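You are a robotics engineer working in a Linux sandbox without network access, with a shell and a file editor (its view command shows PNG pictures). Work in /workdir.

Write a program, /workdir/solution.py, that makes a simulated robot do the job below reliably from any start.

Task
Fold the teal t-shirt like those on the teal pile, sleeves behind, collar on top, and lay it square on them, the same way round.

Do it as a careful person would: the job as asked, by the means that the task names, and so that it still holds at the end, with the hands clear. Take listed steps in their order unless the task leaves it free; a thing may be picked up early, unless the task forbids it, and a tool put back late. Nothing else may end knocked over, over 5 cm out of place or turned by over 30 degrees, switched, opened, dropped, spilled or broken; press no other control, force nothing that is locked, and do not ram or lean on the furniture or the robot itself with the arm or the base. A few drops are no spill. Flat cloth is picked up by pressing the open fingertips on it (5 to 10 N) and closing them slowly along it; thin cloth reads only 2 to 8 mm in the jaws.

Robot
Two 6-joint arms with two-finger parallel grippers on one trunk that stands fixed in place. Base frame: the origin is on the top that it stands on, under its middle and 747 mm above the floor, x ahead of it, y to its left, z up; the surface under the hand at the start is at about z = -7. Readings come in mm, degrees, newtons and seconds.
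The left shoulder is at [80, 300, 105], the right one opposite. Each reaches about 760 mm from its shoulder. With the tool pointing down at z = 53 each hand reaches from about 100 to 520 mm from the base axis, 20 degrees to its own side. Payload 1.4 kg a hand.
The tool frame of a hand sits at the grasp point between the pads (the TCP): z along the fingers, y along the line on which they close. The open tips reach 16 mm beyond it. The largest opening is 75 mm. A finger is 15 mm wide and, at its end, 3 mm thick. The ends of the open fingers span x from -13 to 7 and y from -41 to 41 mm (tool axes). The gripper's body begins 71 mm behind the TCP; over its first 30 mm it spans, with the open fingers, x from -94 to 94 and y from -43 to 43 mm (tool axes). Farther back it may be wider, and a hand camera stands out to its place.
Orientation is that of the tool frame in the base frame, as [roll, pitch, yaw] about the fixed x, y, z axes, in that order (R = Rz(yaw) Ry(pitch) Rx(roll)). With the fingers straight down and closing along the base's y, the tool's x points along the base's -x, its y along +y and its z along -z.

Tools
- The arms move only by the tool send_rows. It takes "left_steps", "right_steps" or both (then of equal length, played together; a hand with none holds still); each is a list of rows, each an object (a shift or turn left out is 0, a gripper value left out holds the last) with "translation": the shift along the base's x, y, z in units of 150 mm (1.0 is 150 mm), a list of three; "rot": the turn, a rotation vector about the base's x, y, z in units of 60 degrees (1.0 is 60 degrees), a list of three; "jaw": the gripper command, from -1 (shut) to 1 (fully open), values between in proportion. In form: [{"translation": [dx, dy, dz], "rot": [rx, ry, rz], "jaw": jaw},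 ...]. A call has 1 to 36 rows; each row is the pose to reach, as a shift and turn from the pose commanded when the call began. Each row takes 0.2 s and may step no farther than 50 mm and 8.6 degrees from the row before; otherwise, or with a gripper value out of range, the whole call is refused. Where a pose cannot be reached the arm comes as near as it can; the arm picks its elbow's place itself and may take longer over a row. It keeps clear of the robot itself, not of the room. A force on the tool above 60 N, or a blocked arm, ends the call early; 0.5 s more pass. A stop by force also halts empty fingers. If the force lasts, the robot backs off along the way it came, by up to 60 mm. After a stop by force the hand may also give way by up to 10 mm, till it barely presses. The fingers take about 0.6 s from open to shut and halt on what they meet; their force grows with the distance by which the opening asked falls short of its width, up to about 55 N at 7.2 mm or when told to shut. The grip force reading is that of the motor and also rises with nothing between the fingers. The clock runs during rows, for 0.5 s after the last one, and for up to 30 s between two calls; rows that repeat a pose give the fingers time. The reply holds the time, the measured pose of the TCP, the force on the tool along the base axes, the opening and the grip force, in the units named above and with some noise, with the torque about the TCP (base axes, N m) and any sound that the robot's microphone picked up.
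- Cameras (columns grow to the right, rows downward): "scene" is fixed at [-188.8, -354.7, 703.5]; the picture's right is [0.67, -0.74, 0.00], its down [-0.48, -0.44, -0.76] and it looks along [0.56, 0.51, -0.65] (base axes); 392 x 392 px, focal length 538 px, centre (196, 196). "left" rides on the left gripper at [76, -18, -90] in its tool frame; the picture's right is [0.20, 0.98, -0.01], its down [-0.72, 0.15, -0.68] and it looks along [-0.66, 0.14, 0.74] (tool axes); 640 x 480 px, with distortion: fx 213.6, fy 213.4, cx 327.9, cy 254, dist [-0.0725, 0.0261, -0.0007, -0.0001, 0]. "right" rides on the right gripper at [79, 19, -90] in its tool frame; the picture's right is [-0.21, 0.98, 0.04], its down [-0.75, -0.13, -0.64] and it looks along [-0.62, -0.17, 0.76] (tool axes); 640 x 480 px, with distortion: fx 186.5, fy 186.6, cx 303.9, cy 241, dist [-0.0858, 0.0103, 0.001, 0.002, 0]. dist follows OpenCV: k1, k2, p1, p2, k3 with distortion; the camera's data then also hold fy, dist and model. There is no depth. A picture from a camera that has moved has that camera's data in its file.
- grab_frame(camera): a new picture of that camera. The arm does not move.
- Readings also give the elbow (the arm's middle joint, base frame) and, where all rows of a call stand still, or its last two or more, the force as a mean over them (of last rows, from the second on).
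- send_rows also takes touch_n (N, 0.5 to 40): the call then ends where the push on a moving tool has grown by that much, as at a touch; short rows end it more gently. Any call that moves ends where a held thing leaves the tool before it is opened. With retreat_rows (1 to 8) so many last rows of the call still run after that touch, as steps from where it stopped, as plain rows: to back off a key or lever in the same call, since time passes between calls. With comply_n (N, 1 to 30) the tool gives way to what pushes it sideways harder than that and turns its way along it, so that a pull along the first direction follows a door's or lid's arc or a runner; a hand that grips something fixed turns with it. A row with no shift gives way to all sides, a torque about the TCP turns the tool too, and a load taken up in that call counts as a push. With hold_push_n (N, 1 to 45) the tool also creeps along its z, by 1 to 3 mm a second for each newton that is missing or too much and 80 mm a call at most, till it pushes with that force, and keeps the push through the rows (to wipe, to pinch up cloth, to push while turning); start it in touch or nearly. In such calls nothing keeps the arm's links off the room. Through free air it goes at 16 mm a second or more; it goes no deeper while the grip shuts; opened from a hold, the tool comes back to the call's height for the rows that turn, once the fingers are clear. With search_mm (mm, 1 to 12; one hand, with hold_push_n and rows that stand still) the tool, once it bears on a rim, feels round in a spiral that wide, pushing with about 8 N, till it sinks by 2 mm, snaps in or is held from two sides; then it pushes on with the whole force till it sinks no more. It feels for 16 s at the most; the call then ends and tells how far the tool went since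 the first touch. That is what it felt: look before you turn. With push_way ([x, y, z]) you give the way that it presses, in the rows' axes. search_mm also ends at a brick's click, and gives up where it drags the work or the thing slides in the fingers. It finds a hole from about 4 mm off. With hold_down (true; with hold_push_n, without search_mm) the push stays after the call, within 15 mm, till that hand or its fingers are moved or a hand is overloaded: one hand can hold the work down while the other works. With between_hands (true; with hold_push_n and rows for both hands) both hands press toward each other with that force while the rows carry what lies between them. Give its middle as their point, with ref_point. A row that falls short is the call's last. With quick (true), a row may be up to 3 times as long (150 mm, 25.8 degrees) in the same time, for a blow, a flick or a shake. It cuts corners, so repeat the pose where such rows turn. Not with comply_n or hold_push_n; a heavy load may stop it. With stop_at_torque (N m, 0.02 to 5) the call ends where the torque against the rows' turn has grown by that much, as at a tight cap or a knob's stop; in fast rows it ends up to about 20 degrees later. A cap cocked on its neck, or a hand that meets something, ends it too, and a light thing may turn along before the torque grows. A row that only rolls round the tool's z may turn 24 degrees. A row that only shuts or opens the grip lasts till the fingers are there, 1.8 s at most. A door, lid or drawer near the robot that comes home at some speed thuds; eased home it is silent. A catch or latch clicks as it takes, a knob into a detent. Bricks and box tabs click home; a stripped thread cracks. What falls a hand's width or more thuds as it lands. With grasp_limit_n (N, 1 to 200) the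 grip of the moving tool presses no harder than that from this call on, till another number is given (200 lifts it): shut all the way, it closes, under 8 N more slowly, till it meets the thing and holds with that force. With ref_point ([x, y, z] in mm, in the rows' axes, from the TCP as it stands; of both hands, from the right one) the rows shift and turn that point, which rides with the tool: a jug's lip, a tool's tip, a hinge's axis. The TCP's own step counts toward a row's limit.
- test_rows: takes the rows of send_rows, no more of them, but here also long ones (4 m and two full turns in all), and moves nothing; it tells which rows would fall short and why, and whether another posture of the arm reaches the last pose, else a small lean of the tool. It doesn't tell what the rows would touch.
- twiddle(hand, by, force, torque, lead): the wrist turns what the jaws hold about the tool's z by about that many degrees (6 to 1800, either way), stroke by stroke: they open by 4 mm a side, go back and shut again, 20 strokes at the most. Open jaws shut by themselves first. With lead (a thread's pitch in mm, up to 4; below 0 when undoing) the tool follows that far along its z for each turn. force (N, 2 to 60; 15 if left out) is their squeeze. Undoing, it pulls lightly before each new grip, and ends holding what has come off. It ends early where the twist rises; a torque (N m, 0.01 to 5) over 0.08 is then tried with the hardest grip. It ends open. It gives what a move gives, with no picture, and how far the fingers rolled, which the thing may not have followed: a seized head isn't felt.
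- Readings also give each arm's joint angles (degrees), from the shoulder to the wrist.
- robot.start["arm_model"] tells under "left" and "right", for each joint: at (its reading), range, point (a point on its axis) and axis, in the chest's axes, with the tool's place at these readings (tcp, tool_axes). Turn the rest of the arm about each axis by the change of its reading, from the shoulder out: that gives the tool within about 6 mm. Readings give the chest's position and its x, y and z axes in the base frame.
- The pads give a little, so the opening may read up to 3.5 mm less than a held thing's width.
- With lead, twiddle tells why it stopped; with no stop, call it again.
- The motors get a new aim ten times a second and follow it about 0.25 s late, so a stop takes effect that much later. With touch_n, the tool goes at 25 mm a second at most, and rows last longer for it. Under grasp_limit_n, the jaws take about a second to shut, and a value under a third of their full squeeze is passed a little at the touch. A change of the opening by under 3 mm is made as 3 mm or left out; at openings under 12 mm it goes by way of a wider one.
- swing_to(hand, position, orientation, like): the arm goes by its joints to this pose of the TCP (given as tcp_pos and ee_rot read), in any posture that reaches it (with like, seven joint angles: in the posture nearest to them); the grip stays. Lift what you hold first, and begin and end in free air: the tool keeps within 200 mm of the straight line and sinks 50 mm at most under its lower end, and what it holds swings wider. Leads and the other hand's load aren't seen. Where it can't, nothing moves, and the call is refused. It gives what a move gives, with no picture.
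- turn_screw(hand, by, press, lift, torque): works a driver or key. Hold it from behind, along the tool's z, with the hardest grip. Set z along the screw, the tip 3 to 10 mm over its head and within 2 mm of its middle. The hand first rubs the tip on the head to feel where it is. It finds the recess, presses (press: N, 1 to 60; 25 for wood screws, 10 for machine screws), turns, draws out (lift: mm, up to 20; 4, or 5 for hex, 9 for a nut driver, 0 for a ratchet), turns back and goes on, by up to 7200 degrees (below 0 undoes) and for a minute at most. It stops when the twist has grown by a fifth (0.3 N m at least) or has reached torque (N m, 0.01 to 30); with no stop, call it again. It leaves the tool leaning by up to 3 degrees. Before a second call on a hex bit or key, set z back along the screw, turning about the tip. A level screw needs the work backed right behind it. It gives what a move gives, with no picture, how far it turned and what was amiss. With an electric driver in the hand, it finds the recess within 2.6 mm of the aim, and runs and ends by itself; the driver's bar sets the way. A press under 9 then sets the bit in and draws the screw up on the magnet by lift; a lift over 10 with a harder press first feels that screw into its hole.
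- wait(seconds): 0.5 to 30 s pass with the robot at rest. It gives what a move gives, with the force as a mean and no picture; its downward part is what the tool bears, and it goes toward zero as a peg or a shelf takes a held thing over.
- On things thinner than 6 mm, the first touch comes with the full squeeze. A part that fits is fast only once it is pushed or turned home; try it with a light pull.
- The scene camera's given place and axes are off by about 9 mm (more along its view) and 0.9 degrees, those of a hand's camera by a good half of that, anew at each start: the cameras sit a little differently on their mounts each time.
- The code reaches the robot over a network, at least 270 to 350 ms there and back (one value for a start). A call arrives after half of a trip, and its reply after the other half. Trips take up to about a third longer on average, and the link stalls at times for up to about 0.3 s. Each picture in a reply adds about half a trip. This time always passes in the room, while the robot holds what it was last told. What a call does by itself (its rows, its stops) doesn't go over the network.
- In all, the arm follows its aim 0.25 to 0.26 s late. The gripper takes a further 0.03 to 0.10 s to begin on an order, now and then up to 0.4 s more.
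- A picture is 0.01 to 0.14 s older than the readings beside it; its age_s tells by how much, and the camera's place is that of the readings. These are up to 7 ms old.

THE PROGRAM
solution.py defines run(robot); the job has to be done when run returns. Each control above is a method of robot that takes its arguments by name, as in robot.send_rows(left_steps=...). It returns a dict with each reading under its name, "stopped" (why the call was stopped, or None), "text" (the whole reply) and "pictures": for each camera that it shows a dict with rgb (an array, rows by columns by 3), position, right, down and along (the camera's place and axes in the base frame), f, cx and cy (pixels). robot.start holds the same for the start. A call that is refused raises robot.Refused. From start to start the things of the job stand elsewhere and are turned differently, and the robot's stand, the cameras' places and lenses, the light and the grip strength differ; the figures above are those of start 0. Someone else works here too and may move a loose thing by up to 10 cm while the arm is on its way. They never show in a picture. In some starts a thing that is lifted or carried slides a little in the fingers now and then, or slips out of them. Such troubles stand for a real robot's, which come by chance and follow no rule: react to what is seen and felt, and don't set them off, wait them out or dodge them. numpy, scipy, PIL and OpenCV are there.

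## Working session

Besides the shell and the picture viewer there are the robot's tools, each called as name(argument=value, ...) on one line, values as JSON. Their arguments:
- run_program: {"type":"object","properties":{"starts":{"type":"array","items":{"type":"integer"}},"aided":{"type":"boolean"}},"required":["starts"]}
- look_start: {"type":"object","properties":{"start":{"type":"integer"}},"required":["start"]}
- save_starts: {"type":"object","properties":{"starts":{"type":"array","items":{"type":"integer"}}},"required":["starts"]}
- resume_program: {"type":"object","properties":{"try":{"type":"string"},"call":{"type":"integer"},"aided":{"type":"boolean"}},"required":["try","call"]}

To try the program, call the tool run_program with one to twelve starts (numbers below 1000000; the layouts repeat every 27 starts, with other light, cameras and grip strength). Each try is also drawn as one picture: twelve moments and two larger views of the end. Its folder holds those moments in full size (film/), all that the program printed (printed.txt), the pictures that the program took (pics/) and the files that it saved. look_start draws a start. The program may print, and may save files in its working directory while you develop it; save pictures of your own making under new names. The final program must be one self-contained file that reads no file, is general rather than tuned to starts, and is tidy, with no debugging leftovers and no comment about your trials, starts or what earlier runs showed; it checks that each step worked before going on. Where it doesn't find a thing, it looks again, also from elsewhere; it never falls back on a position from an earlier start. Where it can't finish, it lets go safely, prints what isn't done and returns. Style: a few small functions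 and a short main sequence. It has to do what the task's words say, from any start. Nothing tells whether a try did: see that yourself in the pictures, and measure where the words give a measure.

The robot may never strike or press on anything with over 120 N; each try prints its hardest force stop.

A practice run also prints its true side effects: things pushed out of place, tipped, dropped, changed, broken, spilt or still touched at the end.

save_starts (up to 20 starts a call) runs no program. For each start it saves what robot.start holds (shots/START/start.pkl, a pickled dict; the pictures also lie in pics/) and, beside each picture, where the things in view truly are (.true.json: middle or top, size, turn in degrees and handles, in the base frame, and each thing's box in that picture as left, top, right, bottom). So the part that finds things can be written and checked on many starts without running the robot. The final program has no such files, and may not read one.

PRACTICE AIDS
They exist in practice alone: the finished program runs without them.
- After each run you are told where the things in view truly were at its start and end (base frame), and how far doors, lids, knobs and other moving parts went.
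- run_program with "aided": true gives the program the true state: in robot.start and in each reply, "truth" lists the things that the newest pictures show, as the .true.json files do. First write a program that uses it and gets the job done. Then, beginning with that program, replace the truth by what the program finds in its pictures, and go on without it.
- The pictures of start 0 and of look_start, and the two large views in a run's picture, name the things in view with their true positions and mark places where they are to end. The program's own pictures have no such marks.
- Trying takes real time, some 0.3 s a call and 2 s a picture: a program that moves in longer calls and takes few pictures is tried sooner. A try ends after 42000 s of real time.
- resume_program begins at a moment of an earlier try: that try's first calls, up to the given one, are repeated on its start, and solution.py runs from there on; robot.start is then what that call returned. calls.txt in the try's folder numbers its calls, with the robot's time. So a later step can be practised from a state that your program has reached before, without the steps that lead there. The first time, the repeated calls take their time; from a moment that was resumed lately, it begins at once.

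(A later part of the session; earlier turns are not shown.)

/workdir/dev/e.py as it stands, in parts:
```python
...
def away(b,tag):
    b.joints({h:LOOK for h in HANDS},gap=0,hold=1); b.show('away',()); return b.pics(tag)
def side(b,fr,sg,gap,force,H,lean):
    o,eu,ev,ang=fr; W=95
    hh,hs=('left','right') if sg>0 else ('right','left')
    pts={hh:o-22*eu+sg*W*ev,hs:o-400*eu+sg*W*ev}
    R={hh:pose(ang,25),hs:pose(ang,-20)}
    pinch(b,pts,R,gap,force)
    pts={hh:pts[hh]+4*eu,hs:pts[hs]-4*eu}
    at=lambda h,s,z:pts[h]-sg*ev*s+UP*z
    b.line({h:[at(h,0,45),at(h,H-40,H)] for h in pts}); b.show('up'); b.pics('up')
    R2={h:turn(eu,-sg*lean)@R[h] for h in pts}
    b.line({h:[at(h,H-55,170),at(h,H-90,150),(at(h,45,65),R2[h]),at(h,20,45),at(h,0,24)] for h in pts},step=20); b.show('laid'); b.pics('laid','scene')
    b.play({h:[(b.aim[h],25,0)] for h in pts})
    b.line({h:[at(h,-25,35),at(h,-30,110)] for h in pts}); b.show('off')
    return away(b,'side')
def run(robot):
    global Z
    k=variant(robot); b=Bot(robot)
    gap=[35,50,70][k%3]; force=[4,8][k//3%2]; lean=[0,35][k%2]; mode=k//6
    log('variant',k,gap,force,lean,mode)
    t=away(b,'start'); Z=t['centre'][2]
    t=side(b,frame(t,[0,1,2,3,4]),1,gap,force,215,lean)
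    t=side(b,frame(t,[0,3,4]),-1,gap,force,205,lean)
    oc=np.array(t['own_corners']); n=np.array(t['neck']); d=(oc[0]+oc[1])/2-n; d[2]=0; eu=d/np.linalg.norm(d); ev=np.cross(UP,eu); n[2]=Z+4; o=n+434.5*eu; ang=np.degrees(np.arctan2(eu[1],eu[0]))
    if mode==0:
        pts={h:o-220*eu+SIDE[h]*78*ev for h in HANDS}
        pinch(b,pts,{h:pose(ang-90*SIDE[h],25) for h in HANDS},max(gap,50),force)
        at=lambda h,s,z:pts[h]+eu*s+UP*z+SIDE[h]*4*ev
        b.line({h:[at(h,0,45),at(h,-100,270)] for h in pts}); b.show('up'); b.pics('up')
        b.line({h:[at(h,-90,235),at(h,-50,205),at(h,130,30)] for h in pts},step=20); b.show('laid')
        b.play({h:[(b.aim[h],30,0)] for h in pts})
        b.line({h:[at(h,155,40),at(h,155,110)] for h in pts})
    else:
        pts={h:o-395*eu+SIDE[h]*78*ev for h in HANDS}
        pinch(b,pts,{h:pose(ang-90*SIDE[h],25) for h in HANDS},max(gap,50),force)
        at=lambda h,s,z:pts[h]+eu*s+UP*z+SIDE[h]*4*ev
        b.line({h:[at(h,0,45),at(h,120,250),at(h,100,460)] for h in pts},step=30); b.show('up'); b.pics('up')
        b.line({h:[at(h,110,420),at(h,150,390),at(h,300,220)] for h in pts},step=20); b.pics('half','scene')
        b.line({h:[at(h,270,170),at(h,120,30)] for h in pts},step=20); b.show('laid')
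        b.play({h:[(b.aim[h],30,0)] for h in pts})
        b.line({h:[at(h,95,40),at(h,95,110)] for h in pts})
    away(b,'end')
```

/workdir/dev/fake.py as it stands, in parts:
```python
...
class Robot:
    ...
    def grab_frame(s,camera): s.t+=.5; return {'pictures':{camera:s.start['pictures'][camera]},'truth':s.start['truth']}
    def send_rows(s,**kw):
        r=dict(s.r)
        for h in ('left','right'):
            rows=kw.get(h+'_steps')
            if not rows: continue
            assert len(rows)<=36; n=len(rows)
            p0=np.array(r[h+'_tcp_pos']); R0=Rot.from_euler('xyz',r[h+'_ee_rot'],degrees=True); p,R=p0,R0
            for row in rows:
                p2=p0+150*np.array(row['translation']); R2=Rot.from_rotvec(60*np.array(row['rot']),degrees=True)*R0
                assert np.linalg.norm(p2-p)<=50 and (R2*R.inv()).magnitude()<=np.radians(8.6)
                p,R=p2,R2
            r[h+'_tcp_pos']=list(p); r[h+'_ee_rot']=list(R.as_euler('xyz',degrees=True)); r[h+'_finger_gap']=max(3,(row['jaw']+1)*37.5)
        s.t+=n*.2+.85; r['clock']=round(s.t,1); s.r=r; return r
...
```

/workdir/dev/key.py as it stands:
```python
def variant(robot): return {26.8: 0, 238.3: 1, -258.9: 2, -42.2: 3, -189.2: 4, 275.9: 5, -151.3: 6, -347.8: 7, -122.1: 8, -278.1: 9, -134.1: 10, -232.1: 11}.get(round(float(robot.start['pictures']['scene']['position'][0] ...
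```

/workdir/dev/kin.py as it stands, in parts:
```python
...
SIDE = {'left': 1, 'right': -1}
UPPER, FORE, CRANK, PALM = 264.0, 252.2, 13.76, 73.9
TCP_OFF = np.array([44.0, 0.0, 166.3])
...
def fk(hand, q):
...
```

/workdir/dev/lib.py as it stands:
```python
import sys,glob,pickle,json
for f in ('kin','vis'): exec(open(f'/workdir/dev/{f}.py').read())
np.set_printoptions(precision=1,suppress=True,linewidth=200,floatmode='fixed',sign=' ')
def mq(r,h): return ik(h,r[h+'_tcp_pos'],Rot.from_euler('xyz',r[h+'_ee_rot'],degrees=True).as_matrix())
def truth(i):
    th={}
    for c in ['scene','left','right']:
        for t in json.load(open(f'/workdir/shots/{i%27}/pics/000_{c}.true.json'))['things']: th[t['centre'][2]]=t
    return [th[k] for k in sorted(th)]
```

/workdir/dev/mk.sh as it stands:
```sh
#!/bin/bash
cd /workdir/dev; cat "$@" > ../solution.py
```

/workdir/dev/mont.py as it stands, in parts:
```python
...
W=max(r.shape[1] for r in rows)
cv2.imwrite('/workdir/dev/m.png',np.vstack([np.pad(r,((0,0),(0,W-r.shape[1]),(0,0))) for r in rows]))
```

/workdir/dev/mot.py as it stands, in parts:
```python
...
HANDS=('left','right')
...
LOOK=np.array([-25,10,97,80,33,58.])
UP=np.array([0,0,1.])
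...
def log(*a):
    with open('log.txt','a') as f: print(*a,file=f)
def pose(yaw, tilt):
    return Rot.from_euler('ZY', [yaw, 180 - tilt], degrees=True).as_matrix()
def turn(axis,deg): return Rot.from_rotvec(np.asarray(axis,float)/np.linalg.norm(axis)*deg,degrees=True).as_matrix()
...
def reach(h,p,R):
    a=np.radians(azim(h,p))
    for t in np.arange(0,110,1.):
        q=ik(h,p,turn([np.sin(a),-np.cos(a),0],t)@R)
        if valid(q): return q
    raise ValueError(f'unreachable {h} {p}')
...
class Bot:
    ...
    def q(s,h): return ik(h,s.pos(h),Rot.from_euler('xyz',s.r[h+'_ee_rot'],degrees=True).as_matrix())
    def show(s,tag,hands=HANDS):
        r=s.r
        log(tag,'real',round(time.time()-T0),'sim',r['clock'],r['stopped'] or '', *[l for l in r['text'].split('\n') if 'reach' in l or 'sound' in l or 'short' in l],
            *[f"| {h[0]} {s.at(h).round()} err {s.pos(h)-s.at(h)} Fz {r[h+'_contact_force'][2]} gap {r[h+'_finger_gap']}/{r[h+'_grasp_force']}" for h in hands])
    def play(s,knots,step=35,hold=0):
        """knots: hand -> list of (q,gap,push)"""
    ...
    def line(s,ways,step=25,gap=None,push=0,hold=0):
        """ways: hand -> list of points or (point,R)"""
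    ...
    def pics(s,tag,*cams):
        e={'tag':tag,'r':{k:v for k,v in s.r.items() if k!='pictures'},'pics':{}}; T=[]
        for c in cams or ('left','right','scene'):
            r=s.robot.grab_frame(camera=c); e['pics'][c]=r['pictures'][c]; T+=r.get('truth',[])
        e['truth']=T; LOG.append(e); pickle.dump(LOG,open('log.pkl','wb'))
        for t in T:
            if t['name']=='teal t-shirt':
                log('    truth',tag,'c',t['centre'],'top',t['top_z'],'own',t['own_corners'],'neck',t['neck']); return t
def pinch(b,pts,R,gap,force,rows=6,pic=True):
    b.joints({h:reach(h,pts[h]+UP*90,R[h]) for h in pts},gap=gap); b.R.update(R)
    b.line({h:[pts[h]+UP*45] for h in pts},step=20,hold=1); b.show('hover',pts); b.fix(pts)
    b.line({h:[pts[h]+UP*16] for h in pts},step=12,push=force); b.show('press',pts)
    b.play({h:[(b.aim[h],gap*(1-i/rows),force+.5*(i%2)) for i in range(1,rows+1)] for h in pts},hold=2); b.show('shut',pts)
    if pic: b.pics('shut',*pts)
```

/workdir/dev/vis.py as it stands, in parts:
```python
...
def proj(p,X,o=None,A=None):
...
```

```bash
cd /workdir; cut -c1-220 runs/008_start46/log.txt | sed 's/\.0\b//g; s/  */ /g'; cat >> dev/lib.py <<'E'
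def top(p,z=0,x=(640,60),y=(300,-330),s=2.):
    X,Y=np.meshgrid(np.arange(x[0],x[1],-s),np.arange(y[0],y[1],-s),indexing='ij')
    uv=proj(p,np.stack([X,Y,X*0+z],-1)).astype(np.float32)
    return cv2.remap(p['rgb'][:,:,::-1],uv[...,0],uv[...,1],1)
def label(im,t):
    im=np.ascontiguousarray(im); cv2.putText(im,str(t),(3,14),0,0.5,(0,0,255),1); return im
def grid(ims,cols,f='/workdir/dev/m.png'):
    H=max(i.shape[0] for i in ims); rows=[np.hstack([np.pad(i,((0,H-i.shape[0]),(0,0),(0,0))) for i in ims[k:k+cols]]) for k in range(0,len(ims),cols)]
    W=max(r.shape[1] for r in rows); cv2.imwrite(f,np.vstack([np.pad(r,((0,0),(0,W-r.shape[1]),(0,0))) for r in rows]))
def runs(n): return sorted(glob.glob(f'/workdir/runs/{int(n):03d}_start*'),key=lambda d:int(d.split('start')[-1].split('_')[0]))
E
cat > dev/v1.py <<'E'
exec(open('/workdir/dev/lib.py').read())
ims=[]
for d in runs(sys.argv[1]):
    for e in pickle.load(open(d+'/log.pkl','rb')):
        if e['tag'] in sys.argv[3:]: ims.append(label(top(e['pics']['right'],s=2.3),d.split('start')[-1]+e['tag']))
grid(ims,int(sys.argv[2]))
E
python3 dev/v1.py 8 6 side end
```

```text
variant 1 50 4 35 0
away real 3 sim 4.1 
 truth start c [327, -19, 0] top 6 own [[558, -187, 0], [560, 146, 0], [214, 234, 1], [211, -270, 1]] neck [125, -18, 0]
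!!STOP real 10 sim 10.4 left hand out of reach, approached as far as the arm can: row 19 (row 19: the arm would meet the other arm; short by 11 mm and 3 degrees) right hand out of reach, approached as far as the arm
!!STOP real 11 sim 11.5 left hand out of reach, approached as far as the arm can: row 1 (row 1: the arm would meet the other arm; short by 3 mm and 1 degrees) right hand out of reach, approached as far as the arm ca
hover real 11 sim 11.5 left hand out of reach, approached as far as the arm can: row 1 (row 1: the arm would meet the other arm; short by 3 mm and 1 degrees) right hand out of reach, approached as far as the arm can
!!STOP real 12 sim 12.6 right hand out of reach, approached as far as the arm can: row 1 (row 1: the arm would meet the other arm; short by 7 mm and 7 degrees) | l [537. 75. 16.] err [-0.2 10.8 49. ] Fz 2 gap 49
press real 12 sim 12.6 right hand out of reach, approached as far as the arm can: row 1 (row 1: the arm would meet the other arm; short by 7 mm and 7 degrees) | l [537. 85. 65.] err [ 0. 0. -0.] Fz 2 gap 49.7/0
!!STOP real 13 sim 14.2 left hand out of reach, approached as far as the arm can: row 1 (row 1: the arm would meet the other arm; short by 6 mm and 1 degrees) | l [537. 85. 65.] err [-3.2 0.6 -8.6] Fz 0.9 gap 41.
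shut real 13 sim 14.2 left hand out of reach, approached as far as the arm can: row 1 (row 1: the arm would meet the other arm; short by 6 mm and 1 degrees) | l [534. 86. 56.] err [ 0. -0. -0.] Fz 0.9 gap 41.8/0.1
 truth shut c [327, -19, 0] top 6 own [[558, -187, 0], [560, 146, 0], [214, 234, 1], [211, -270, 1]] neck [125, -18, 0]
!!STOP real 18 sim 16.8 right hand out of reach, approached as far as the arm can: row 1 (row 1: the arm would meet the other arm; short by 17 mm and 6 degrees) | l [ 540. -100. 215.] err [ -5.3 184. -158.3] Fz 
up real 18 sim 16.8 right hand out of reach, approached as far as the arm can: row 1 (row 1: the arm would meet the other arm; short by 17 mm and 6 degrees) | l [535. 84. 57.] err [ 0. 0. -0.] Fz 2.2 gap 0/44.3
 truth up c [327, -19, 0] top 6 own [[558, -187, 0], [560, 146, 0], [214, 234, 1], [211, -270, 1]] neck [125, -18, 0]
!!STOP real 23 sim 19.9 left hand out of reach, approached as far as the arm can: row 2 (row 2: the arm would meet the other arm; short by 8 mm and 1 degrees) | l [541. 75. 24.] err [ -6.8 -15.8 61.8] Fz -2.1 gap
laid real 23 sim 19.9 left hand out of reach, approached as far as the arm can: row 2 (row 2: the arm would meet the other arm; short by 8 mm and 1 degrees) | l [535. 59. 86.] err [ 0. -0. -0.] Fz -2.1 gap 0/44.
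 truth laid c [327, -19, 0] top 6 own [[558, -187, 0], [560, 146, 0], [214, 234, 1], [211, -270, 1]] neck [125, -18, 0]
off real 28 sim 25.7 | l [542. 105. 110.] err [ -1.9 -2.2 -11.9] Fz -2.6 gap 25/0.2 | r [156. 107. 110.] err [ 2. -14.3 2.2] Fz -2.9 gap 25/0.1
away real 31 sim 29.8 
 truth side c [327, -19, 0] top 6 own [[558, -187, 0], [560, 146, 0], [214, 234, 1], [211, -270, 1]] neck [125, -18, 0]
!!STOP real 38 sim 35.7 left hand out of reach, approached as far as the arm can: row 17 (row 17: the arm would meet the other arm; short by 23 mm and 4 degrees) right hand out of reach, approached as far as the arm
!!STOP real 39 sim 36.7 right hand out of reach, approached as far as the arm can: row 1 (row 1: the arm would meet the other arm; short by 20 mm and 1 degrees) | l [ 158. -113. 45.] err [14.5 6.5 41.7] Fz 2.7 ga
hover real 39 sim 36.7 right hand out of reach, approached as far as the arm can: row 1 (row 1: the arm would meet the other arm; short by 20 mm and 1 degrees) | r [ 532. -140. 103.] err [-0. -0. -0.] Fz -2.5 gap 5
press real 53 sim 39.6 | r [ 536. -116. 16.] err [ 0.8 -2.2 1.8] Fz 5.5 gap 50.3/0.1 | l [ 158. -113. 16.] err [1. 3.4 4.2] Fz 11.4 gap 50.2/0.1
shut real 113 sim 42.2 | r [ 536. -116. 16.] err [ 1.6 -1.6 1.7] Fz 5.8 gap 3.1/58.9 | l [ 158. -113. 16.] err [0. 2.8 4.2] Fz 9.5 gap 3.5/59.3
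 truth shut c [325, -30, 2] top 24 own [[557, -150, 6], [558, 122, 2], [212, 210, 2], [207, -249, 2]] neck [123, -42, 0]
!!STOP real 164 sim 44.6 left hand out of reach, approached as far as the arm can: row 2 (row 2: the arm would meet the other arm; short by 22 mm and 1 degrees) right hand out of reach, approached as far as the arm 
up real 164 sim 44.6 left hand out of reach, approached as far as the arm can: row 2 (row 2: the arm would meet the other arm; short by 22 mm and 1 degrees) right hand out of reach, approached as far as the arm can:
 truth up c [326, -30, 3] top 42 own [[558, -145, 5], [558, 121, 1], [212, 210, 2], [215, -248, 2]] neck [123, -42, 0]
!!STOP real 237 sim 47.4 right hand out of reach, approached as far as the arm can: row 1 (row 1: the arm would meet the other arm; short by 9 mm and 1 degrees) | l [ 154. -113. 24.] err [-0.2 9.9 6.8] Fz -0.2 g
laid real 237 sim 47.4 right hand out of reach, approached as far as the arm can: row 1 (row 1: the arm would meet the other arm; short by 9 mm and 1 degrees) | l [ 154. -103. 31.] err [ 0. 0. -0.] Fz -0.2 gap 3.
 truth laid c [324, -28, 4] top 44 own [[555, -144, 6], [558, 119, 3], [212, 210, 1], [211, -242, 1]] neck [122, -37, 0]
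off real 328 sim 53.2 | l [ 154. -143. 110.] err [6.4 3.6 0.7] Fz -1.8 gap 24.5/0.2 | r [ 540. -146. 110.] err [10.4 4.1 1.8] Fz -3.1 gap 25.1/0.1
away real 331 sim 57.3 
 truth side c [321, -30, 2] top 28 own [[540, -175, 0], [557, 116, 3], [213, 213, 1], [210, -243, 0]] neck [120, -37, 0]
hover real 342 sim 67.2 | l [333. 45. 49.] err [5.7 4.7 9.8] Fz 3.2 gap 50.2/0 | r [ 336. -111. 49.] err [6.5 1.2 6.7] Fz 2.4 gap 50/0
press real 363 sim 69.1 | l [333. 45. 20.] err [-2.3 3.2 -2.1] Fz 7.2 gap 50.2/0 | r [ 336. -111. 20.] err [-1. -2.3 -0.6] Fz 6.6 gap 50/0
shut real 428 sim 71.6 | l [333. 45. 20.] err [ 0.3 1.7 -2.2] Fz 7.1 gap 3.5/59 | r [ 336. -111. 20.] err [-1.8 -0.9 -0.9] Fz 9.2 gap 5/41.1
 truth shut c [328, -31, 2] top 31 own [[526, -173, 1], [537, 114, 3], [249, 215, 1], [228, -246, 1]] neck [145, -30, 0]
up real 537 sim 76 | l [233. 47. 274.] err [ 6.6 -6.9 2.9] Fz -3.5 gap 3.5/58.8 | r [ 236. -117. 274.] err [ 7.3 -2.1 1. ] Fz -4 gap 4.6/39.1
 truth up c [242, -39, 170] top 280 own [[289, -170, 72], [249, 75, 49], [287, 77, 111], [229, -177, 96]] neck [220, -23, 66]
laid real 653 sim 82.1 | l [463. 51. 34.] err [-3.9 -5.9 -1. ] Fz -1.5 gap 3.5/58.1 | r [ 466. -113. 34.] err [-2.1 4.9 1.3] Fz -1.7 gap 4.7/38.8
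away real 713 sim 92.1 
 truth end c [388, -34, 8] top 43 own [[323, -182, 0], [266, 77, 0], [387, 67, -1], [330, -210, 5]] neck [272, -30, 2]
```

View /workdir/dev/m.png

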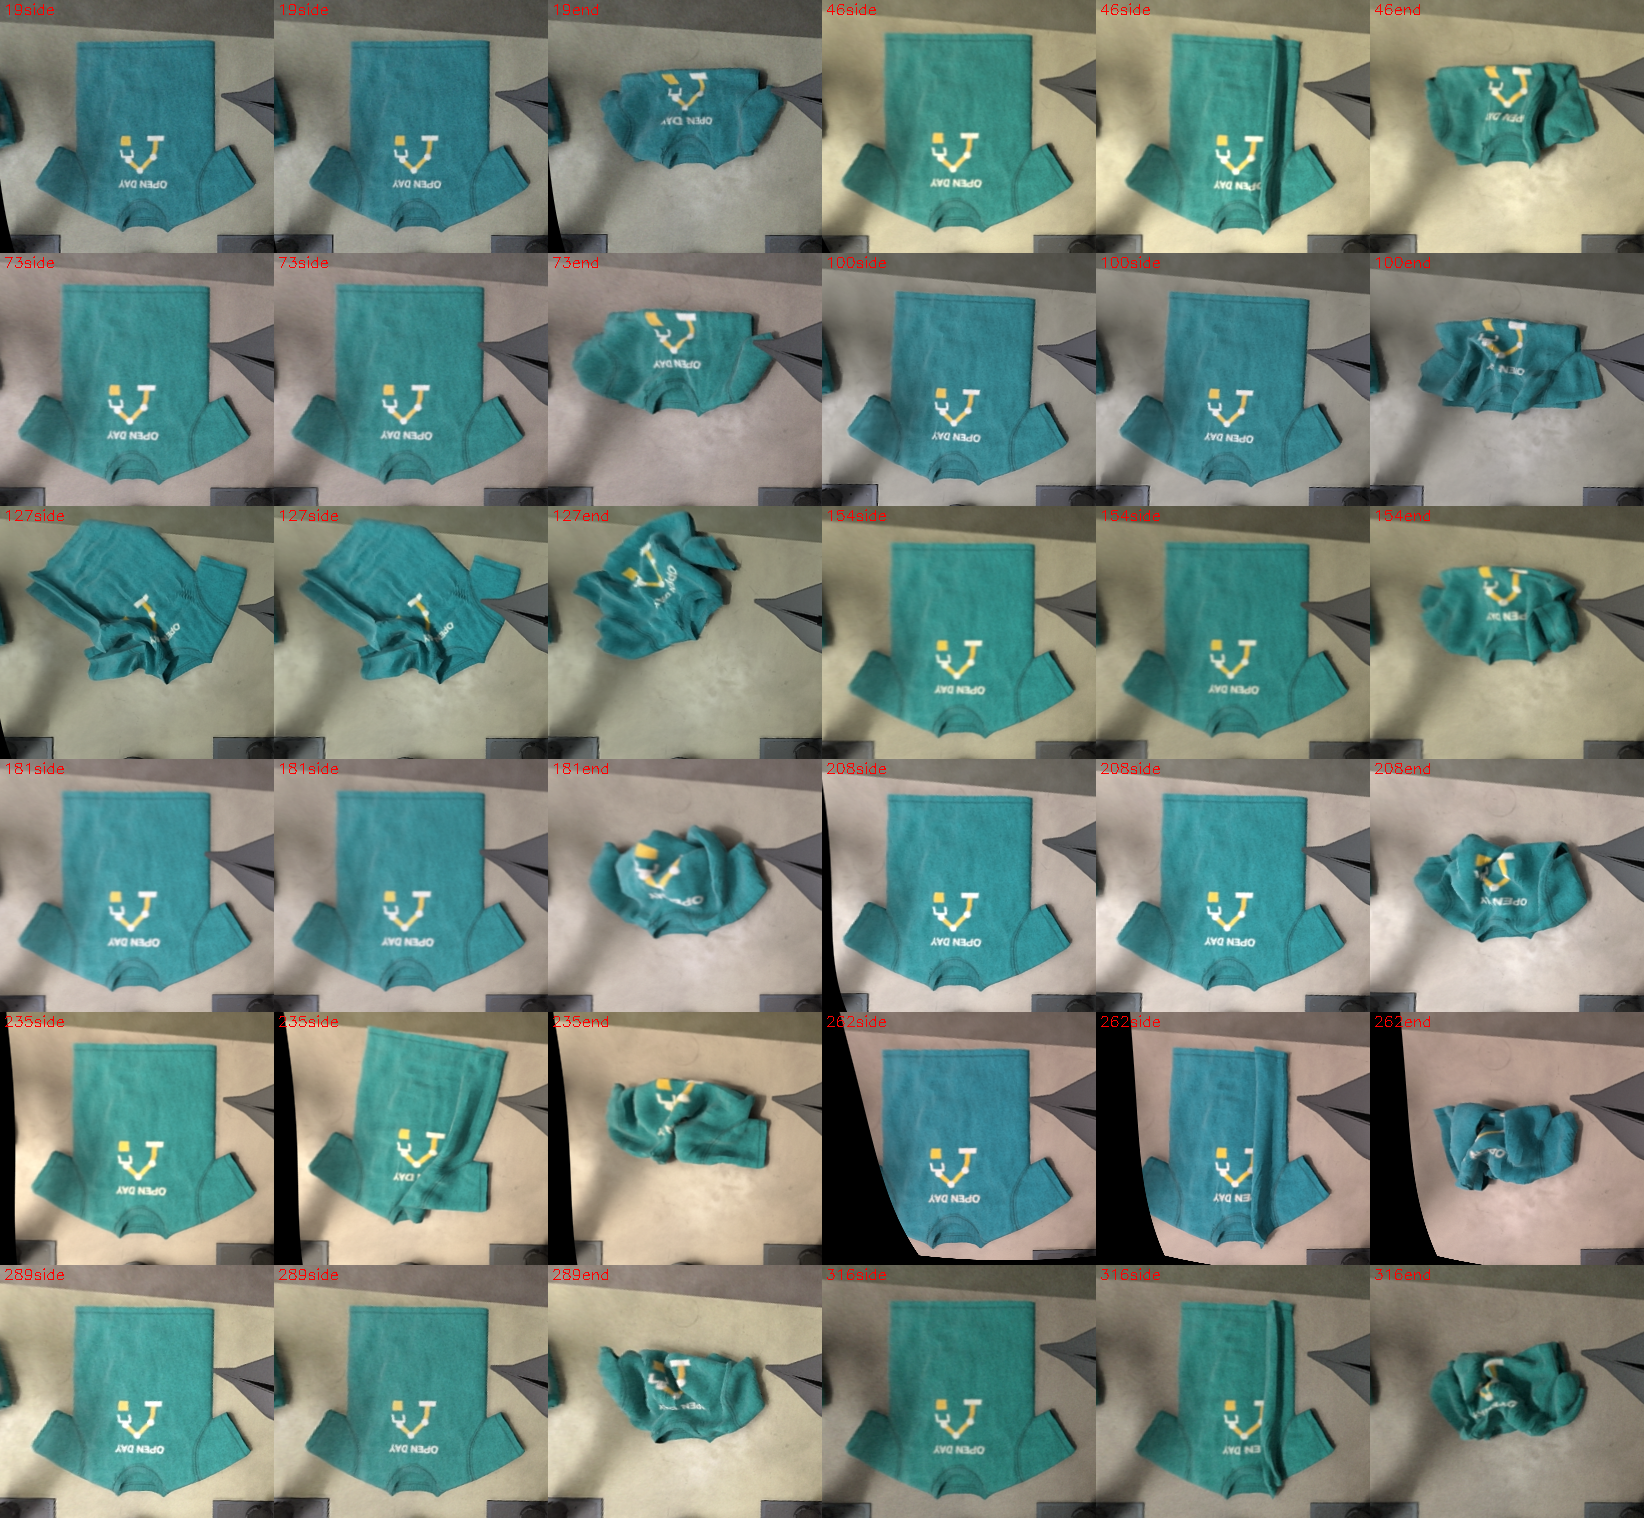

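```bash
cd /workdir
cat > dev/col.py <<'E'
def balls(hand, q):
    p, R = fk(hand, q)
    a = np.radians(-SIDE[hand] * q[0])
    out = np.array([np.cos(a), np.sin(a), 0])
    way = lambda d: out * np.sin(np.radians(d)) + UP * np.cos(np.radians(d))
    shoulder = np.array([60, 300 * SIDE[hand], 105]) + 20 * out
    elbow = shoulder + UPPER * way(q[1])
    crank = elbow + 60 * way(q[1] + q[2] - 90)
    wrist = elbow + FORE * way(q[1] + q[2] - CRANK)
    palm = p - R @ TCP_OFF
    links = [(shoulder, elbow, 45), (elbow, crank, 45), (crank, wrist, 40), (wrist, palm, 40), (palm, palm + 50 * way(q[1]+q[2]+q[3]-90), 35), (palm, p + R @ [-44, 0, -90], 45),
             (p + R @ [-30, 0, -60], p, 20), (p + R @ [0, 0, -120], p + R @ [80, -16 * SIDE[hand], -92], 20)]
    return np.vstack([np.c_[np.linspace(a, b, 6), np.full(6, r)] for a, b, r in links])
TRUNK = np.array([[0, 0, z, 50 if z < 50 else 35 if z < 110 else 22] for z in range(0, 700, 25)], float)
def clearance(a, b):
    return (np.linalg.norm(a[:, None, :3] - b[:, :3], axis=2) - a[:, None, 3] - b[:, 3]).min()
E
cat > dev/t9.py <<'E'
exec(open('dev/lib.py').read()); exec(open('dev/mot.py').read()); exec(open('dev/col.py').read())
for ys,ts in [(0,-20),(0,0),(0,10),(180,0),(180,10),(180,20),(160,10)]:
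  for yh,th in [(0,25)]:
    o=f'{ys} {ts}:'
    for s,z in [(0,90),(0,16),(0,45),(90,130),(175,215),(160,170)]:
        a=reach('left',np.array([537,75-s,z]),pose(yh,th)); b=reach('right',np.array([159,77-s,z]),pose(ys,ts))
        o+=f' ({clearance(balls("left",a),balls("right",b)):.0f},{clearance(TRUNK,balls("right",b)):.0f})'
    print(o,b)
E
python3 dev/t9.py
```

```text
0 -20: (14,105) (37,96) (30,104) (46,72) (105,116) (71,96) [ 45.5  -1.3 100.2  83.4  71.5  43.1]
0 0: (6,80) (32,67) (21,73) (53,37) (116,81) (77,63) [56.4 -3.7 97.8 83.9 89.7 56.4]
0 10: (23,71) (33,58) (23,60) (66,23) (128,69) (91,51) [62.4 -6.3 99.1 82.5 98.9 62.0]
180 0: (58,41) (50,42) (47,41) (99,49) (161,82) (142,74) [  76.2  -12.3  105.6   83.8   90.6 -103.8]
180 10: (37,64) (37,64) (35,64) (79,65) (155,106) (135,91) [  69.1  -13.9  105.9   83.6   81.2 -111.2]Traceback (most recent call last):
  File "/workdir/dev/t9.py", line 6, in <module>
    a=reach('left',np.array([537,75-s,z]),pose(yh,th)); b=reach('right',np.array([159,77-s,z]),pose(ys,ts))
                                                          ~~~~~^^^^^^^^^^^^^^^^^^^^^^^^^^^^^^^^^^^^^^^^^^^^
  File "<string>", line 23, in reach
ValueError: unreachable right [159 -98 215]
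```

```bash
cd /workdir; python3 - <<'E'
s=open('dev/e.py').read()
s=s.replace("hs:pose(ang,-20)","hs:pose(ang+180,0)")
s=s.replace("gap=[35,50,70][k%3]; force=[4,8][k//3%2]; lean=[0,35][k%2]; mode=k//6","gap=[25,35,45][k%3]; force=4; lean=[0,25][k%2]; mode=k//6")
s=s.replace("R2={h:turn(eu,-sg*lean)@R[h] for h in pts}","R2={h:turn(eu,-sg*lean*(h==hh))@R[h] for h in pts}")
a=s.index("    if mode==0:"); b=s.index("    away(b,'end')")
s=s[:a]+'''    pts={h:o-220*eu+SIDE[h]*80*ev for h in HANDS}
    pinch(b,pts,{h:pose(ang-90*SIDE[h],25) for h in HANDS},[40,65][mode],6)
    at=lambda h,s,z:pts[h]+eu*s+UP*z+SIDE[h]*6*ev
    b.line({h:[at(h,0,45),at(h,-50,270)] for h in pts}); b.show('up'); b.pics('up')
    b.line({h:[at(h,-45,235),at(h,-10,205),at(h,170,30)] for h in pts},step=20); b.show('laid')
    b.play({h:[(b.aim[h],30,0)] for h in pts})
    b.line({h:[at(h,195,40),at(h,195,110)] for h in pts})
'''+s[b:]
s=s.replace("def run(robot):",'''def probe(b,k):
    rng=np.random.default_rng(k); out=[]
    while len(out)<60:
        try: Q={h:reach(h,rng.uniform([90,-250,20],[560,250,250]),pose(rng.uniform(-180,180),rng.uniform(-20,30))) for h in HANDS}
        except ValueError: continue
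        B={h:balls(h,Q[h]) for h in HANDS}
        if not -60<min(clearance(B['left'],B['right']),*[clearance(TRUNK,B[h]) for h in HANDS])<50: continue
        P={h:np.linspace(b.aim[h],Q[h],2)[0]+np.outer(np.linspace(0,1,37)[1:]**.5,Q[h]-b.aim[h]) for h in HANDS}
        args={h+'_steps':[{'translation':((fk(h,q)[0]-b.sent[h][0])/150).tolist(),'rot':(Rot.from_matrix(fk(h,q)[1]@b.sent[h][1].T).as_rotvec(degrees=True)/60).tolist()} for q in P[h]] for h in HANDS}
        try: out.append((P,b.robot.test_rows(**args)))
        except b.robot.Refused as e: out.append((P,str(e)))
    pickle.dump(out,open('col.pkl','wb'))
def run(robot):''').replace("Z=t['centre'][2]\n","Z=t['centre'][2]; probe(b,k); b.show('probed',())\n")
open('dev/e.py','w').write(s)
s=open('dev/fake.py').read()
s=s.replace("    def send_rows","    def test_rows(s,**kw): return {'text':'all ok','stopped':None}\n    def send_rows")
open('dev/fake.py','w').write(s)
E
dev/mk.sh kin.py mot.py col.py key.py e.py; python3 dev/fake.py 19 316
```

```text
19 ok 118.89999999999999
316 ok 118.89999999999999
```

run_program(starts=[19,46,73,100,181,208,289,316], aided=true)

```text
start 19: the program ran to its end; ended at 134 s after 120 calls; force stops 0; side effects: none; picture: runs/009_start19/film.png
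truly, at the start (base frame, mm): teal t-shirt middle [327.0, -19.0, 0.0], its own corners (two of the hem, then the upper outer ends) [[558.0, -187.0, 0.0], [560.0, 146.0, 0.0], [214.0, 234.0, 1.0], [211.0, -270.0, 1.0]], the middle of its top edge [125.0, -18.0, 0.0], 100% lying open; folded teal t-shirt middle [375.0, 420.0, 28.0]; folded teal t-shirt middle [372.0, 412.0, 8.0]
truly, at the end (base frame, mm): teal t-shirt middle [223.0, 7.0, 15.0], its own corners (two of the hem, then the upper outer ends) [[440.0, -26.0, 1.0], [342.0, 152.0, 1.0], [92.0, -79.0, 1.0], [98.0, -30.0, 4.0]], the middle of its top edge [91.0, -19.0, 35.0], 33% lying open; folded teal t-shirt middle [375.0, 420.0, 28.0]; folded teal t-shirt middle [372.0, 412.0, 8.0]

start 46: the program ran to its end; ended at 149 s after 121 calls; force stops 0; side effects: none; picture: runs/009_start46/film.png
truly, at the start (base frame, mm): teal t-shirt middle [327.0, -19.0, 0.0], its own corners (two of the hem, then the upper outer ends) [[558.0, -187.0, 0.0], [560.0, 146.0, 0.0], [214.0, 234.0, 1.0], [211.0, -270.0, 1.0]], the middle of its top edge [125.0, -18.0, 0.0], 100% lying open; folded teal t-shirt middle [375.0, 420.0, 28.0]; folded teal t-shirt middle [372.0, 412.0, 8.0]
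truly, at the end (base frame, mm): teal t-shirt middle [422.0, 2.0, 13.0], its own corners (two of the hem, then the upper outer ends) [[335.0, -97.0, 18.0], [343.0, 65.0, 0.0], [357.0, 2.0, -1.0], [351.0, -15.0, 8.0]], the middle of its top edge [309.0, -3.0, 0.0], 32% lying open; folded teal t-shirt middle [375.0, 420.0, 28.0]; folded teal t-shirt middle [372.0, 412.0, 8.0]

start 73: the program ran to its end; ended at 153 s after 121 calls; force stops 0; side effects: none; picture: runs/009_start73/film.png
truly, at the start (base frame, mm): teal t-shirt middle [327.0, -19.0, 0.0], its own corners (two of the hem, then the upper outer ends) [[558.0, -187.0, 0.0], [560.0, 146.0, 0.0], [214.0, 234.0, 1.0], [211.0, -270.0, 1.0]], the middle of its top edge [125.0, -18.0, 0.0], 100% lying open; folded teal t-shirt middle [375.0, 420.0, 28.0]; folded teal t-shirt middle [372.0, 412.0, 8.0]
truly, at the end (base frame, mm): teal t-shirt middle [436.0, -3.0, 11.0], its own corners (two of the hem, then the upper outer ends) [[363.0, -147.0, 15.0], [367.0, 123.0, 8.0], [395.0, -2.0, 3.0], [376.0, 4.0, 5.0]], the middle of its top edge [316.0, -5.0, 0.0], 36% lying open; folded teal t-shirt middle [375.0, 420.0, 28.0]; folded teal t-shirt middle [372.0, 412.0, 8.0]

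start 100: the program ran to its end; ended at 146 s after 121 calls; force stops 0; side effects: none; picture: runs/009_start100/film.png
truly, at the start (base frame, mm): teal t-shirt middle [327.0, -19.0, 0.0], its own corners (two of the hem, then the upper outer ends) [[558.0, -187.0, 0.0], [560.0, 146.0, 0.0], [214.0, 234.0, 1.0], [211.0, -270.0, 1.0]], the middle of its top edge [125.0, -18.0, 0.0], 100% lying open; folded teal t-shirt middle [375.0, 420.0, 28.0]; folded teal t-shirt middle [372.0, 412.0, 8.0]
truly, at the end (base frame, mm): teal t-shirt middle [420.0, -8.0, 13.0], its own corners (two of the hem, then the upper outer ends) [[331.0, -103.0, 10.0], [323.0, 56.0, 3.0], [378.0, -25.0, 3.0], [356.0, -1.0, 10.0]], the middle of its top edge [306.0, -15.0, 0.0], 31% lying open; folded teal t-shirt middle [375.0, 420.0, 28.0]; folded teal t-shirt middle [372.0, 412.0, 8.0]

start 181: the program ran to its end; ended at 154 s after 121 calls; force stops 0; side effects: none; picture: runs/009_start181/film.png
truly, at the start (base frame, mm): teal t-shirt middle [327.0, -19.0, 0.0], its own corners (two of the hem, then the upper outer ends) [[558.0, -187.0, 0.0], [560.0, 146.0, 0.0], [214.0, 234.0, 1.0], [211.0, -270.0, 1.0]], the middle of its top edge [125.0, -18.0, 0.0], 100% lying open; folded teal t-shirt middle [375.0, 420.0, 28.0]; folded teal t-shirt middle [372.0, 412.0, 8.0]
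truly, at the end (base frame, mm): teal t-shirt middle [458.0, 1.0, 14.0], its own corners (two of the hem, then the upper outer ends) [[379.0, -109.0, 0.0], [399.0, 153.0, 11.0], [411.0, 53.0, 7.0], [442.0, -27.0, 4.0]], the middle of its top edge [329.0, -21.0, 0.0], 38% lying open; folded teal t-shirt middle [375.0, 420.0, 28.0]; folded teal t-shirt middle [372.0, 412.0, 8.0]

start 208: the program ran to its end; ended at 147 s after 121 calls; force stops 0; side effects: none; picture: runs/009_start208/film.png
truly, at the start (base frame, mm): teal t-shirt middle [327.0, -19.0, 0.0], its own corners (two of the hem, then the upper outer ends) [[558.0, -187.0, 0.0], [560.0, 146.0, 0.0], [214.0, 234.0, 1.0], [211.0, -270.0, 1.0]], the middle of its top edge [125.0, -18.0, 0.0], 100% lying open; folded teal t-shirt middle [375.0, 420.0, 28.0]; folded teal t-shirt middle [372.0, 412.0, 8.0]
truly, at the end (base frame, mm): teal t-shirt middle [425.0, 26.0, 18.0], its own corners (two of the hem, then the upper outer ends) [[410.0, 1.0, -1.0], [382.0, 80.0, 1.0], [366.0, -1.0, 9.0], [396.0, 64.0, 18.0]], the middle of its top edge [314.0, 72.0, 0.0], 28% lying open; folded teal t-shirt middle [375.0, 420.0, 28.0]; folded teal t-shirt middle [372.0, 412.0, 8.0]

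start 289: the program ran to its end; ended at 132 s after 120 calls; force stops 0; side effects: none; picture: runs/009_start289/film.png
truly, at the start (base frame, mm): teal t-shirt middle [327.0, -19.0, 0.0], its own corners (two of the hem, then the upper outer ends) [[558.0, -187.0, 0.0], [560.0, 146.0, 0.0], [214.0, 234.0, 1.0], [211.0, -270.0, 1.0]], the middle of its top edge [125.0, -18.0, 0.0], 100% lying open; folded teal t-shirt middle [375.0, 420.0, 28.0]; folded teal t-shirt middle [372.0, 412.0, 8.0]
truly, at the end (base frame, mm): teal t-shirt middle [336.0, -5.0, 6.0], its own corners (two of the hem, then the upper outer ends) [[567.0, -67.0, 0.0], [552.0, 97.0, 0.0], [228.0, -40.0, -1.0], [235.0, 30.0, 3.0]], the middle of its top edge [139.0, -16.0, 0.0], 55% lying open; folded teal t-shirt middle [375.0, 420.0, 28.0]; folded teal t-shirt middle [372.0, 412.0, 8.0]

start 316: the program ran to its end; ended at 157 s after 121 calls; force stops 0; side effects: none; picture: runs/009_start316/film.png
truly, at the start (base frame, mm): teal t-shirt middle [327.0, -19.0, 0.0], its own corners (two of the hem, then the upper outer ends) [[558.0, -187.0, 0.0], [560.0, 146.0, 0.0], [214.0, 234.0, 1.0], [211.0, -270.0, 1.0]], the middle of its top edge [125.0, -18.0, 0.0], 100% lying open; folded teal t-shirt middle [375.0, 420.0, 28.0]; folded teal t-shirt middle [372.0, 412.0, 8.0]
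truly, at the end (base frame, mm): teal t-shirt middle [439.0, -1.0, 11.0], its own corners (two of the hem, then the upper outer ends) [[350.0, -76.0, 5.0], [351.0, 65.0, 3.0], [396.0, -13.0, 3.0], [384.0, -2.0, 8.0]], the middle of its top edge [328.0, -3.0, 0.0], 30% lying open; folded teal t-shirt middle [375.0, 420.0, 28.0]; folded teal t-shirt middle [372.0, 412.0, 8.0]
```

```bash
cd /workdir; grep -c STOP runs/009*/log.txt | tr '\n' ' '; cut -c1-190 runs/009_start46/log.txt | sed 's/\.0\b//g; s/  */ /g'; python3 dev/v1.py 9 6 side end
```

```text
runs/009_start100/log.txt:0 runs/009_start181/log.txt:0 runs/009_start19/log.txt:2 runs/009_start208/log.txt:0 runs/009_start289/log.txt:5 runs/009_start316/log.txt:0 runs/009_start46/log.txt:0 runs/009_start73/log.txt:0 variant 1 35 4 25 0
away real 3 sim 4.1 
 truth start c [327, -19, 0] top 6 own [[558, -187, 0], [560, 146, 0], [214, 234, 1], [211, -270, 1]] neck [125, -18, 0]
probed real 53 sim 4.1 
hover real 63 sim 41.5 | l [537. 75. 45.] err [ -1.6 2.9 -12.8] Fz 0.9 gap 35/0.1 | r [159. 77. 45.] err [-0.8 1. 1.1] Fz 2.2 gap 35/0
press real 76 sim 43.5 | l [537. 75. 16.] err [-0.3 1.7 2.8] Fz 5.6 gap 35/0 | r [159. 77. 16.] err [-0.8 -2.7 3.9] Fz 9.1 gap 34.9/0.1
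shut real 131 sim 46 | l [537. 75. 16.] err [-0.1 1.5 2.6] Fz 4.1 gap 2.8/59.3 | r [159. 77. 16.] err [0.6 1. 3.5] Fz 8.3 gap 2.9/58.8
 truth shut c [328, -8, 1] top 20 own [[558, -171, 0], [561, 129, 5], [213, 227, 2], [210, -253, 2]] neck [126, 1, 0]
up real 221 sim 50.2 | l [ 540. -100. 215.] err [-7.2 -2.6 -2.7] Fz 1.9 gap 2.8/59.2 | r [154. -98. 215.] err [ 2.1 -5.8 3. ] Fz 2.7 gap 2.9/59
 truth up c [329, -116, 98] top 215 own [[562, -147, 0], [562, -92, 146], [215, -81, 50], [224, -252, 1]] neck [128, -101, 121]
laid real 309 sim 55.9 | l [541. 75. 24.] err [-3.3 -0.7 -1.1] Fz 0.1 gap 2.8/58.6 | r [155. 77. 24.] err [0.2 0.1 0.6] Fz 0.3 gap 2.8/59.1
 truth laid c [329, -29, 3] top 27 own [[566, -149, 0], [554, 29, 3], [221, -57, -1], [224, -251, 2]] neck [127, -3, 0]
off real 372 sim 60.2 | l [542. 105. 110.] err [ 3.6 -4.4 6.7] Fz -3.3 gap 24.8/0.1 | r [156. 107. 110.] err [0.2 1.8 2. ] Fz -3.1 gap 24.8/0
away real 382 sim 70.6 
 truth side c [328, -26, 3] top 21 own [[564, -151, 0], [555, 31, 0], [220, -55, -1], [219, -248, 2]] neck [127, 3, 0]
hover real 395 sim 83.7 | r [540. -81. 45.] err [ -4. -1.9 -12.6] Fz 0.7 gap 35/0.1 | l [162. -91. 45.] err [-0.5 -0.9 2.7] Fz 2.6 gap 35/0.1
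press real 410 sim 85.6 | r [540. -81. 16.] err [-0.1 -0.5 2.6] Fz 6.6 gap 35/0.1 | l [162. -91. 16.] err [-0.2 1.5 4.9] Fz 12.2 gap 34.9/0.2
shut real 456 sim 88 | r [540. -81. 16.] err [ 0.4 -0. 2.6] Fz 2.9 gap 2.5/58.3 | l [162. -91. 16.] err [ 2.2 -1.5 4.7] Fz 9.5 gap 3.1/59.4
 truth shut c [329, -32, 4] top 22 own [[566, -130, 0], [555, 31, -1], [222, -63, -1], [218, -237, 3]] neck [129, -20, 0]
up real 544 sim 92.5 | l [154. 74. 205.] err [3. 4.6 1.1] Fz 3.7 gap 3.1/58.8 | r [540. 84. 205.] err [-5.8 1.3 -5.6] Fz 2.2 gap 2.4/59
 truth up c [326, 67, 90] top 203 own [[563, 79, 147], [550, 20, 0], [221, -70, 1], [222, 47, 43]] neck [123, 72, 115]
laid real 630 sim 97.8 | l [158. -91. 24.] err [1.1 0.8 2.6] Fz 0.8 gap 3.1/58.4 | r [544. -81. 24.] err [-0.2 1.1 1.5] Fz 0.6 gap 2.3/58.9
 truth laid c [326, -6, 6] top 22 own [[563, -33, 0], [550, 17, -1], [222, -76, -1], [223, 39, 3]] neck [125, -19, 0]
off real 697 sim 102.2 | l [ 159. -121. 110.] err [ 0.7 -2.2 2.9] Fz -3.5 gap 25.1/0.1 | r [ 545. -111. 110.] err [6.1 3.7 7.3] Fz -2.8 gap 25.3/0
away real 705 sim 112 
 truth side c [324, -6, 6] top 22 own [[559, -29, 0], [547, 17, 0], [222, -77, -1], [223, 38, 3]] neck [125, -17, 0]
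hover real 716 sim 122.2 | l [337. 68. 49.] err [ 0.5 1.3 -0.4] Fz 2.6 gap 41/0 | r [341. -91. 49.] err [ 0. -1.5 -2.5] Fz 2.8 gap 38.8/0
press real 731 sim 124 | l [337. 68. 20.] err [-0.2 1.4 -1.4] Fz 8.7 gap 40/0.1 | r [341. -91. 20.] err [-2.9 -3.1 -4.6] Fz 7.8 gap 38.6/0.1
shut real 786 sim 126.5 | l [337. 68. 20.] err [ 2.5 -0.3 -1. ] Fz 8.5 gap 7.4/13.6 | r [341. -91. 20.] err [-1.4 -3. -4.8] Fz 7 gap 6.1/6.2
 truth shut c [326, -2, 6] top 25 own [[548, -36, 0], [532, 21, -1], [229, -71, -1], [238, 44, 3]] neck [138, -5, 0]
up real 876 sim 131.4 | l [287. 73. 274.] err [0.4 1.4 2.5] Fz -3.9 gap 7.2/12.9 | r [292. -99. 274.] err [-1.7 -2.3 3.9] Fz -4 gap 3.2/58.8
 truth up c [287, -4, 166] top 279 own [[306, -77, 54], [301, 52, 60], [302, -12, 95], [284, -2, 107]] neck [252, -10, 62]
laid real 965 sim 137.4 | l [507. 79. 34.] err [ 0. -2.6 3. ] Fz -2.2 gap 7.2/12.9 | r [512. -93. 34.] err [0.2 3.2 5.6] Fz -3.8 gap 3.1/59.5
away real 1020 sim 147.6 
 truth end c [422, 2, 13] top 40 own [[335, -97, 18], [343, 65, 0], [357, 2, -1], [351, -15, 8]] neck [309, -3, 0]
```

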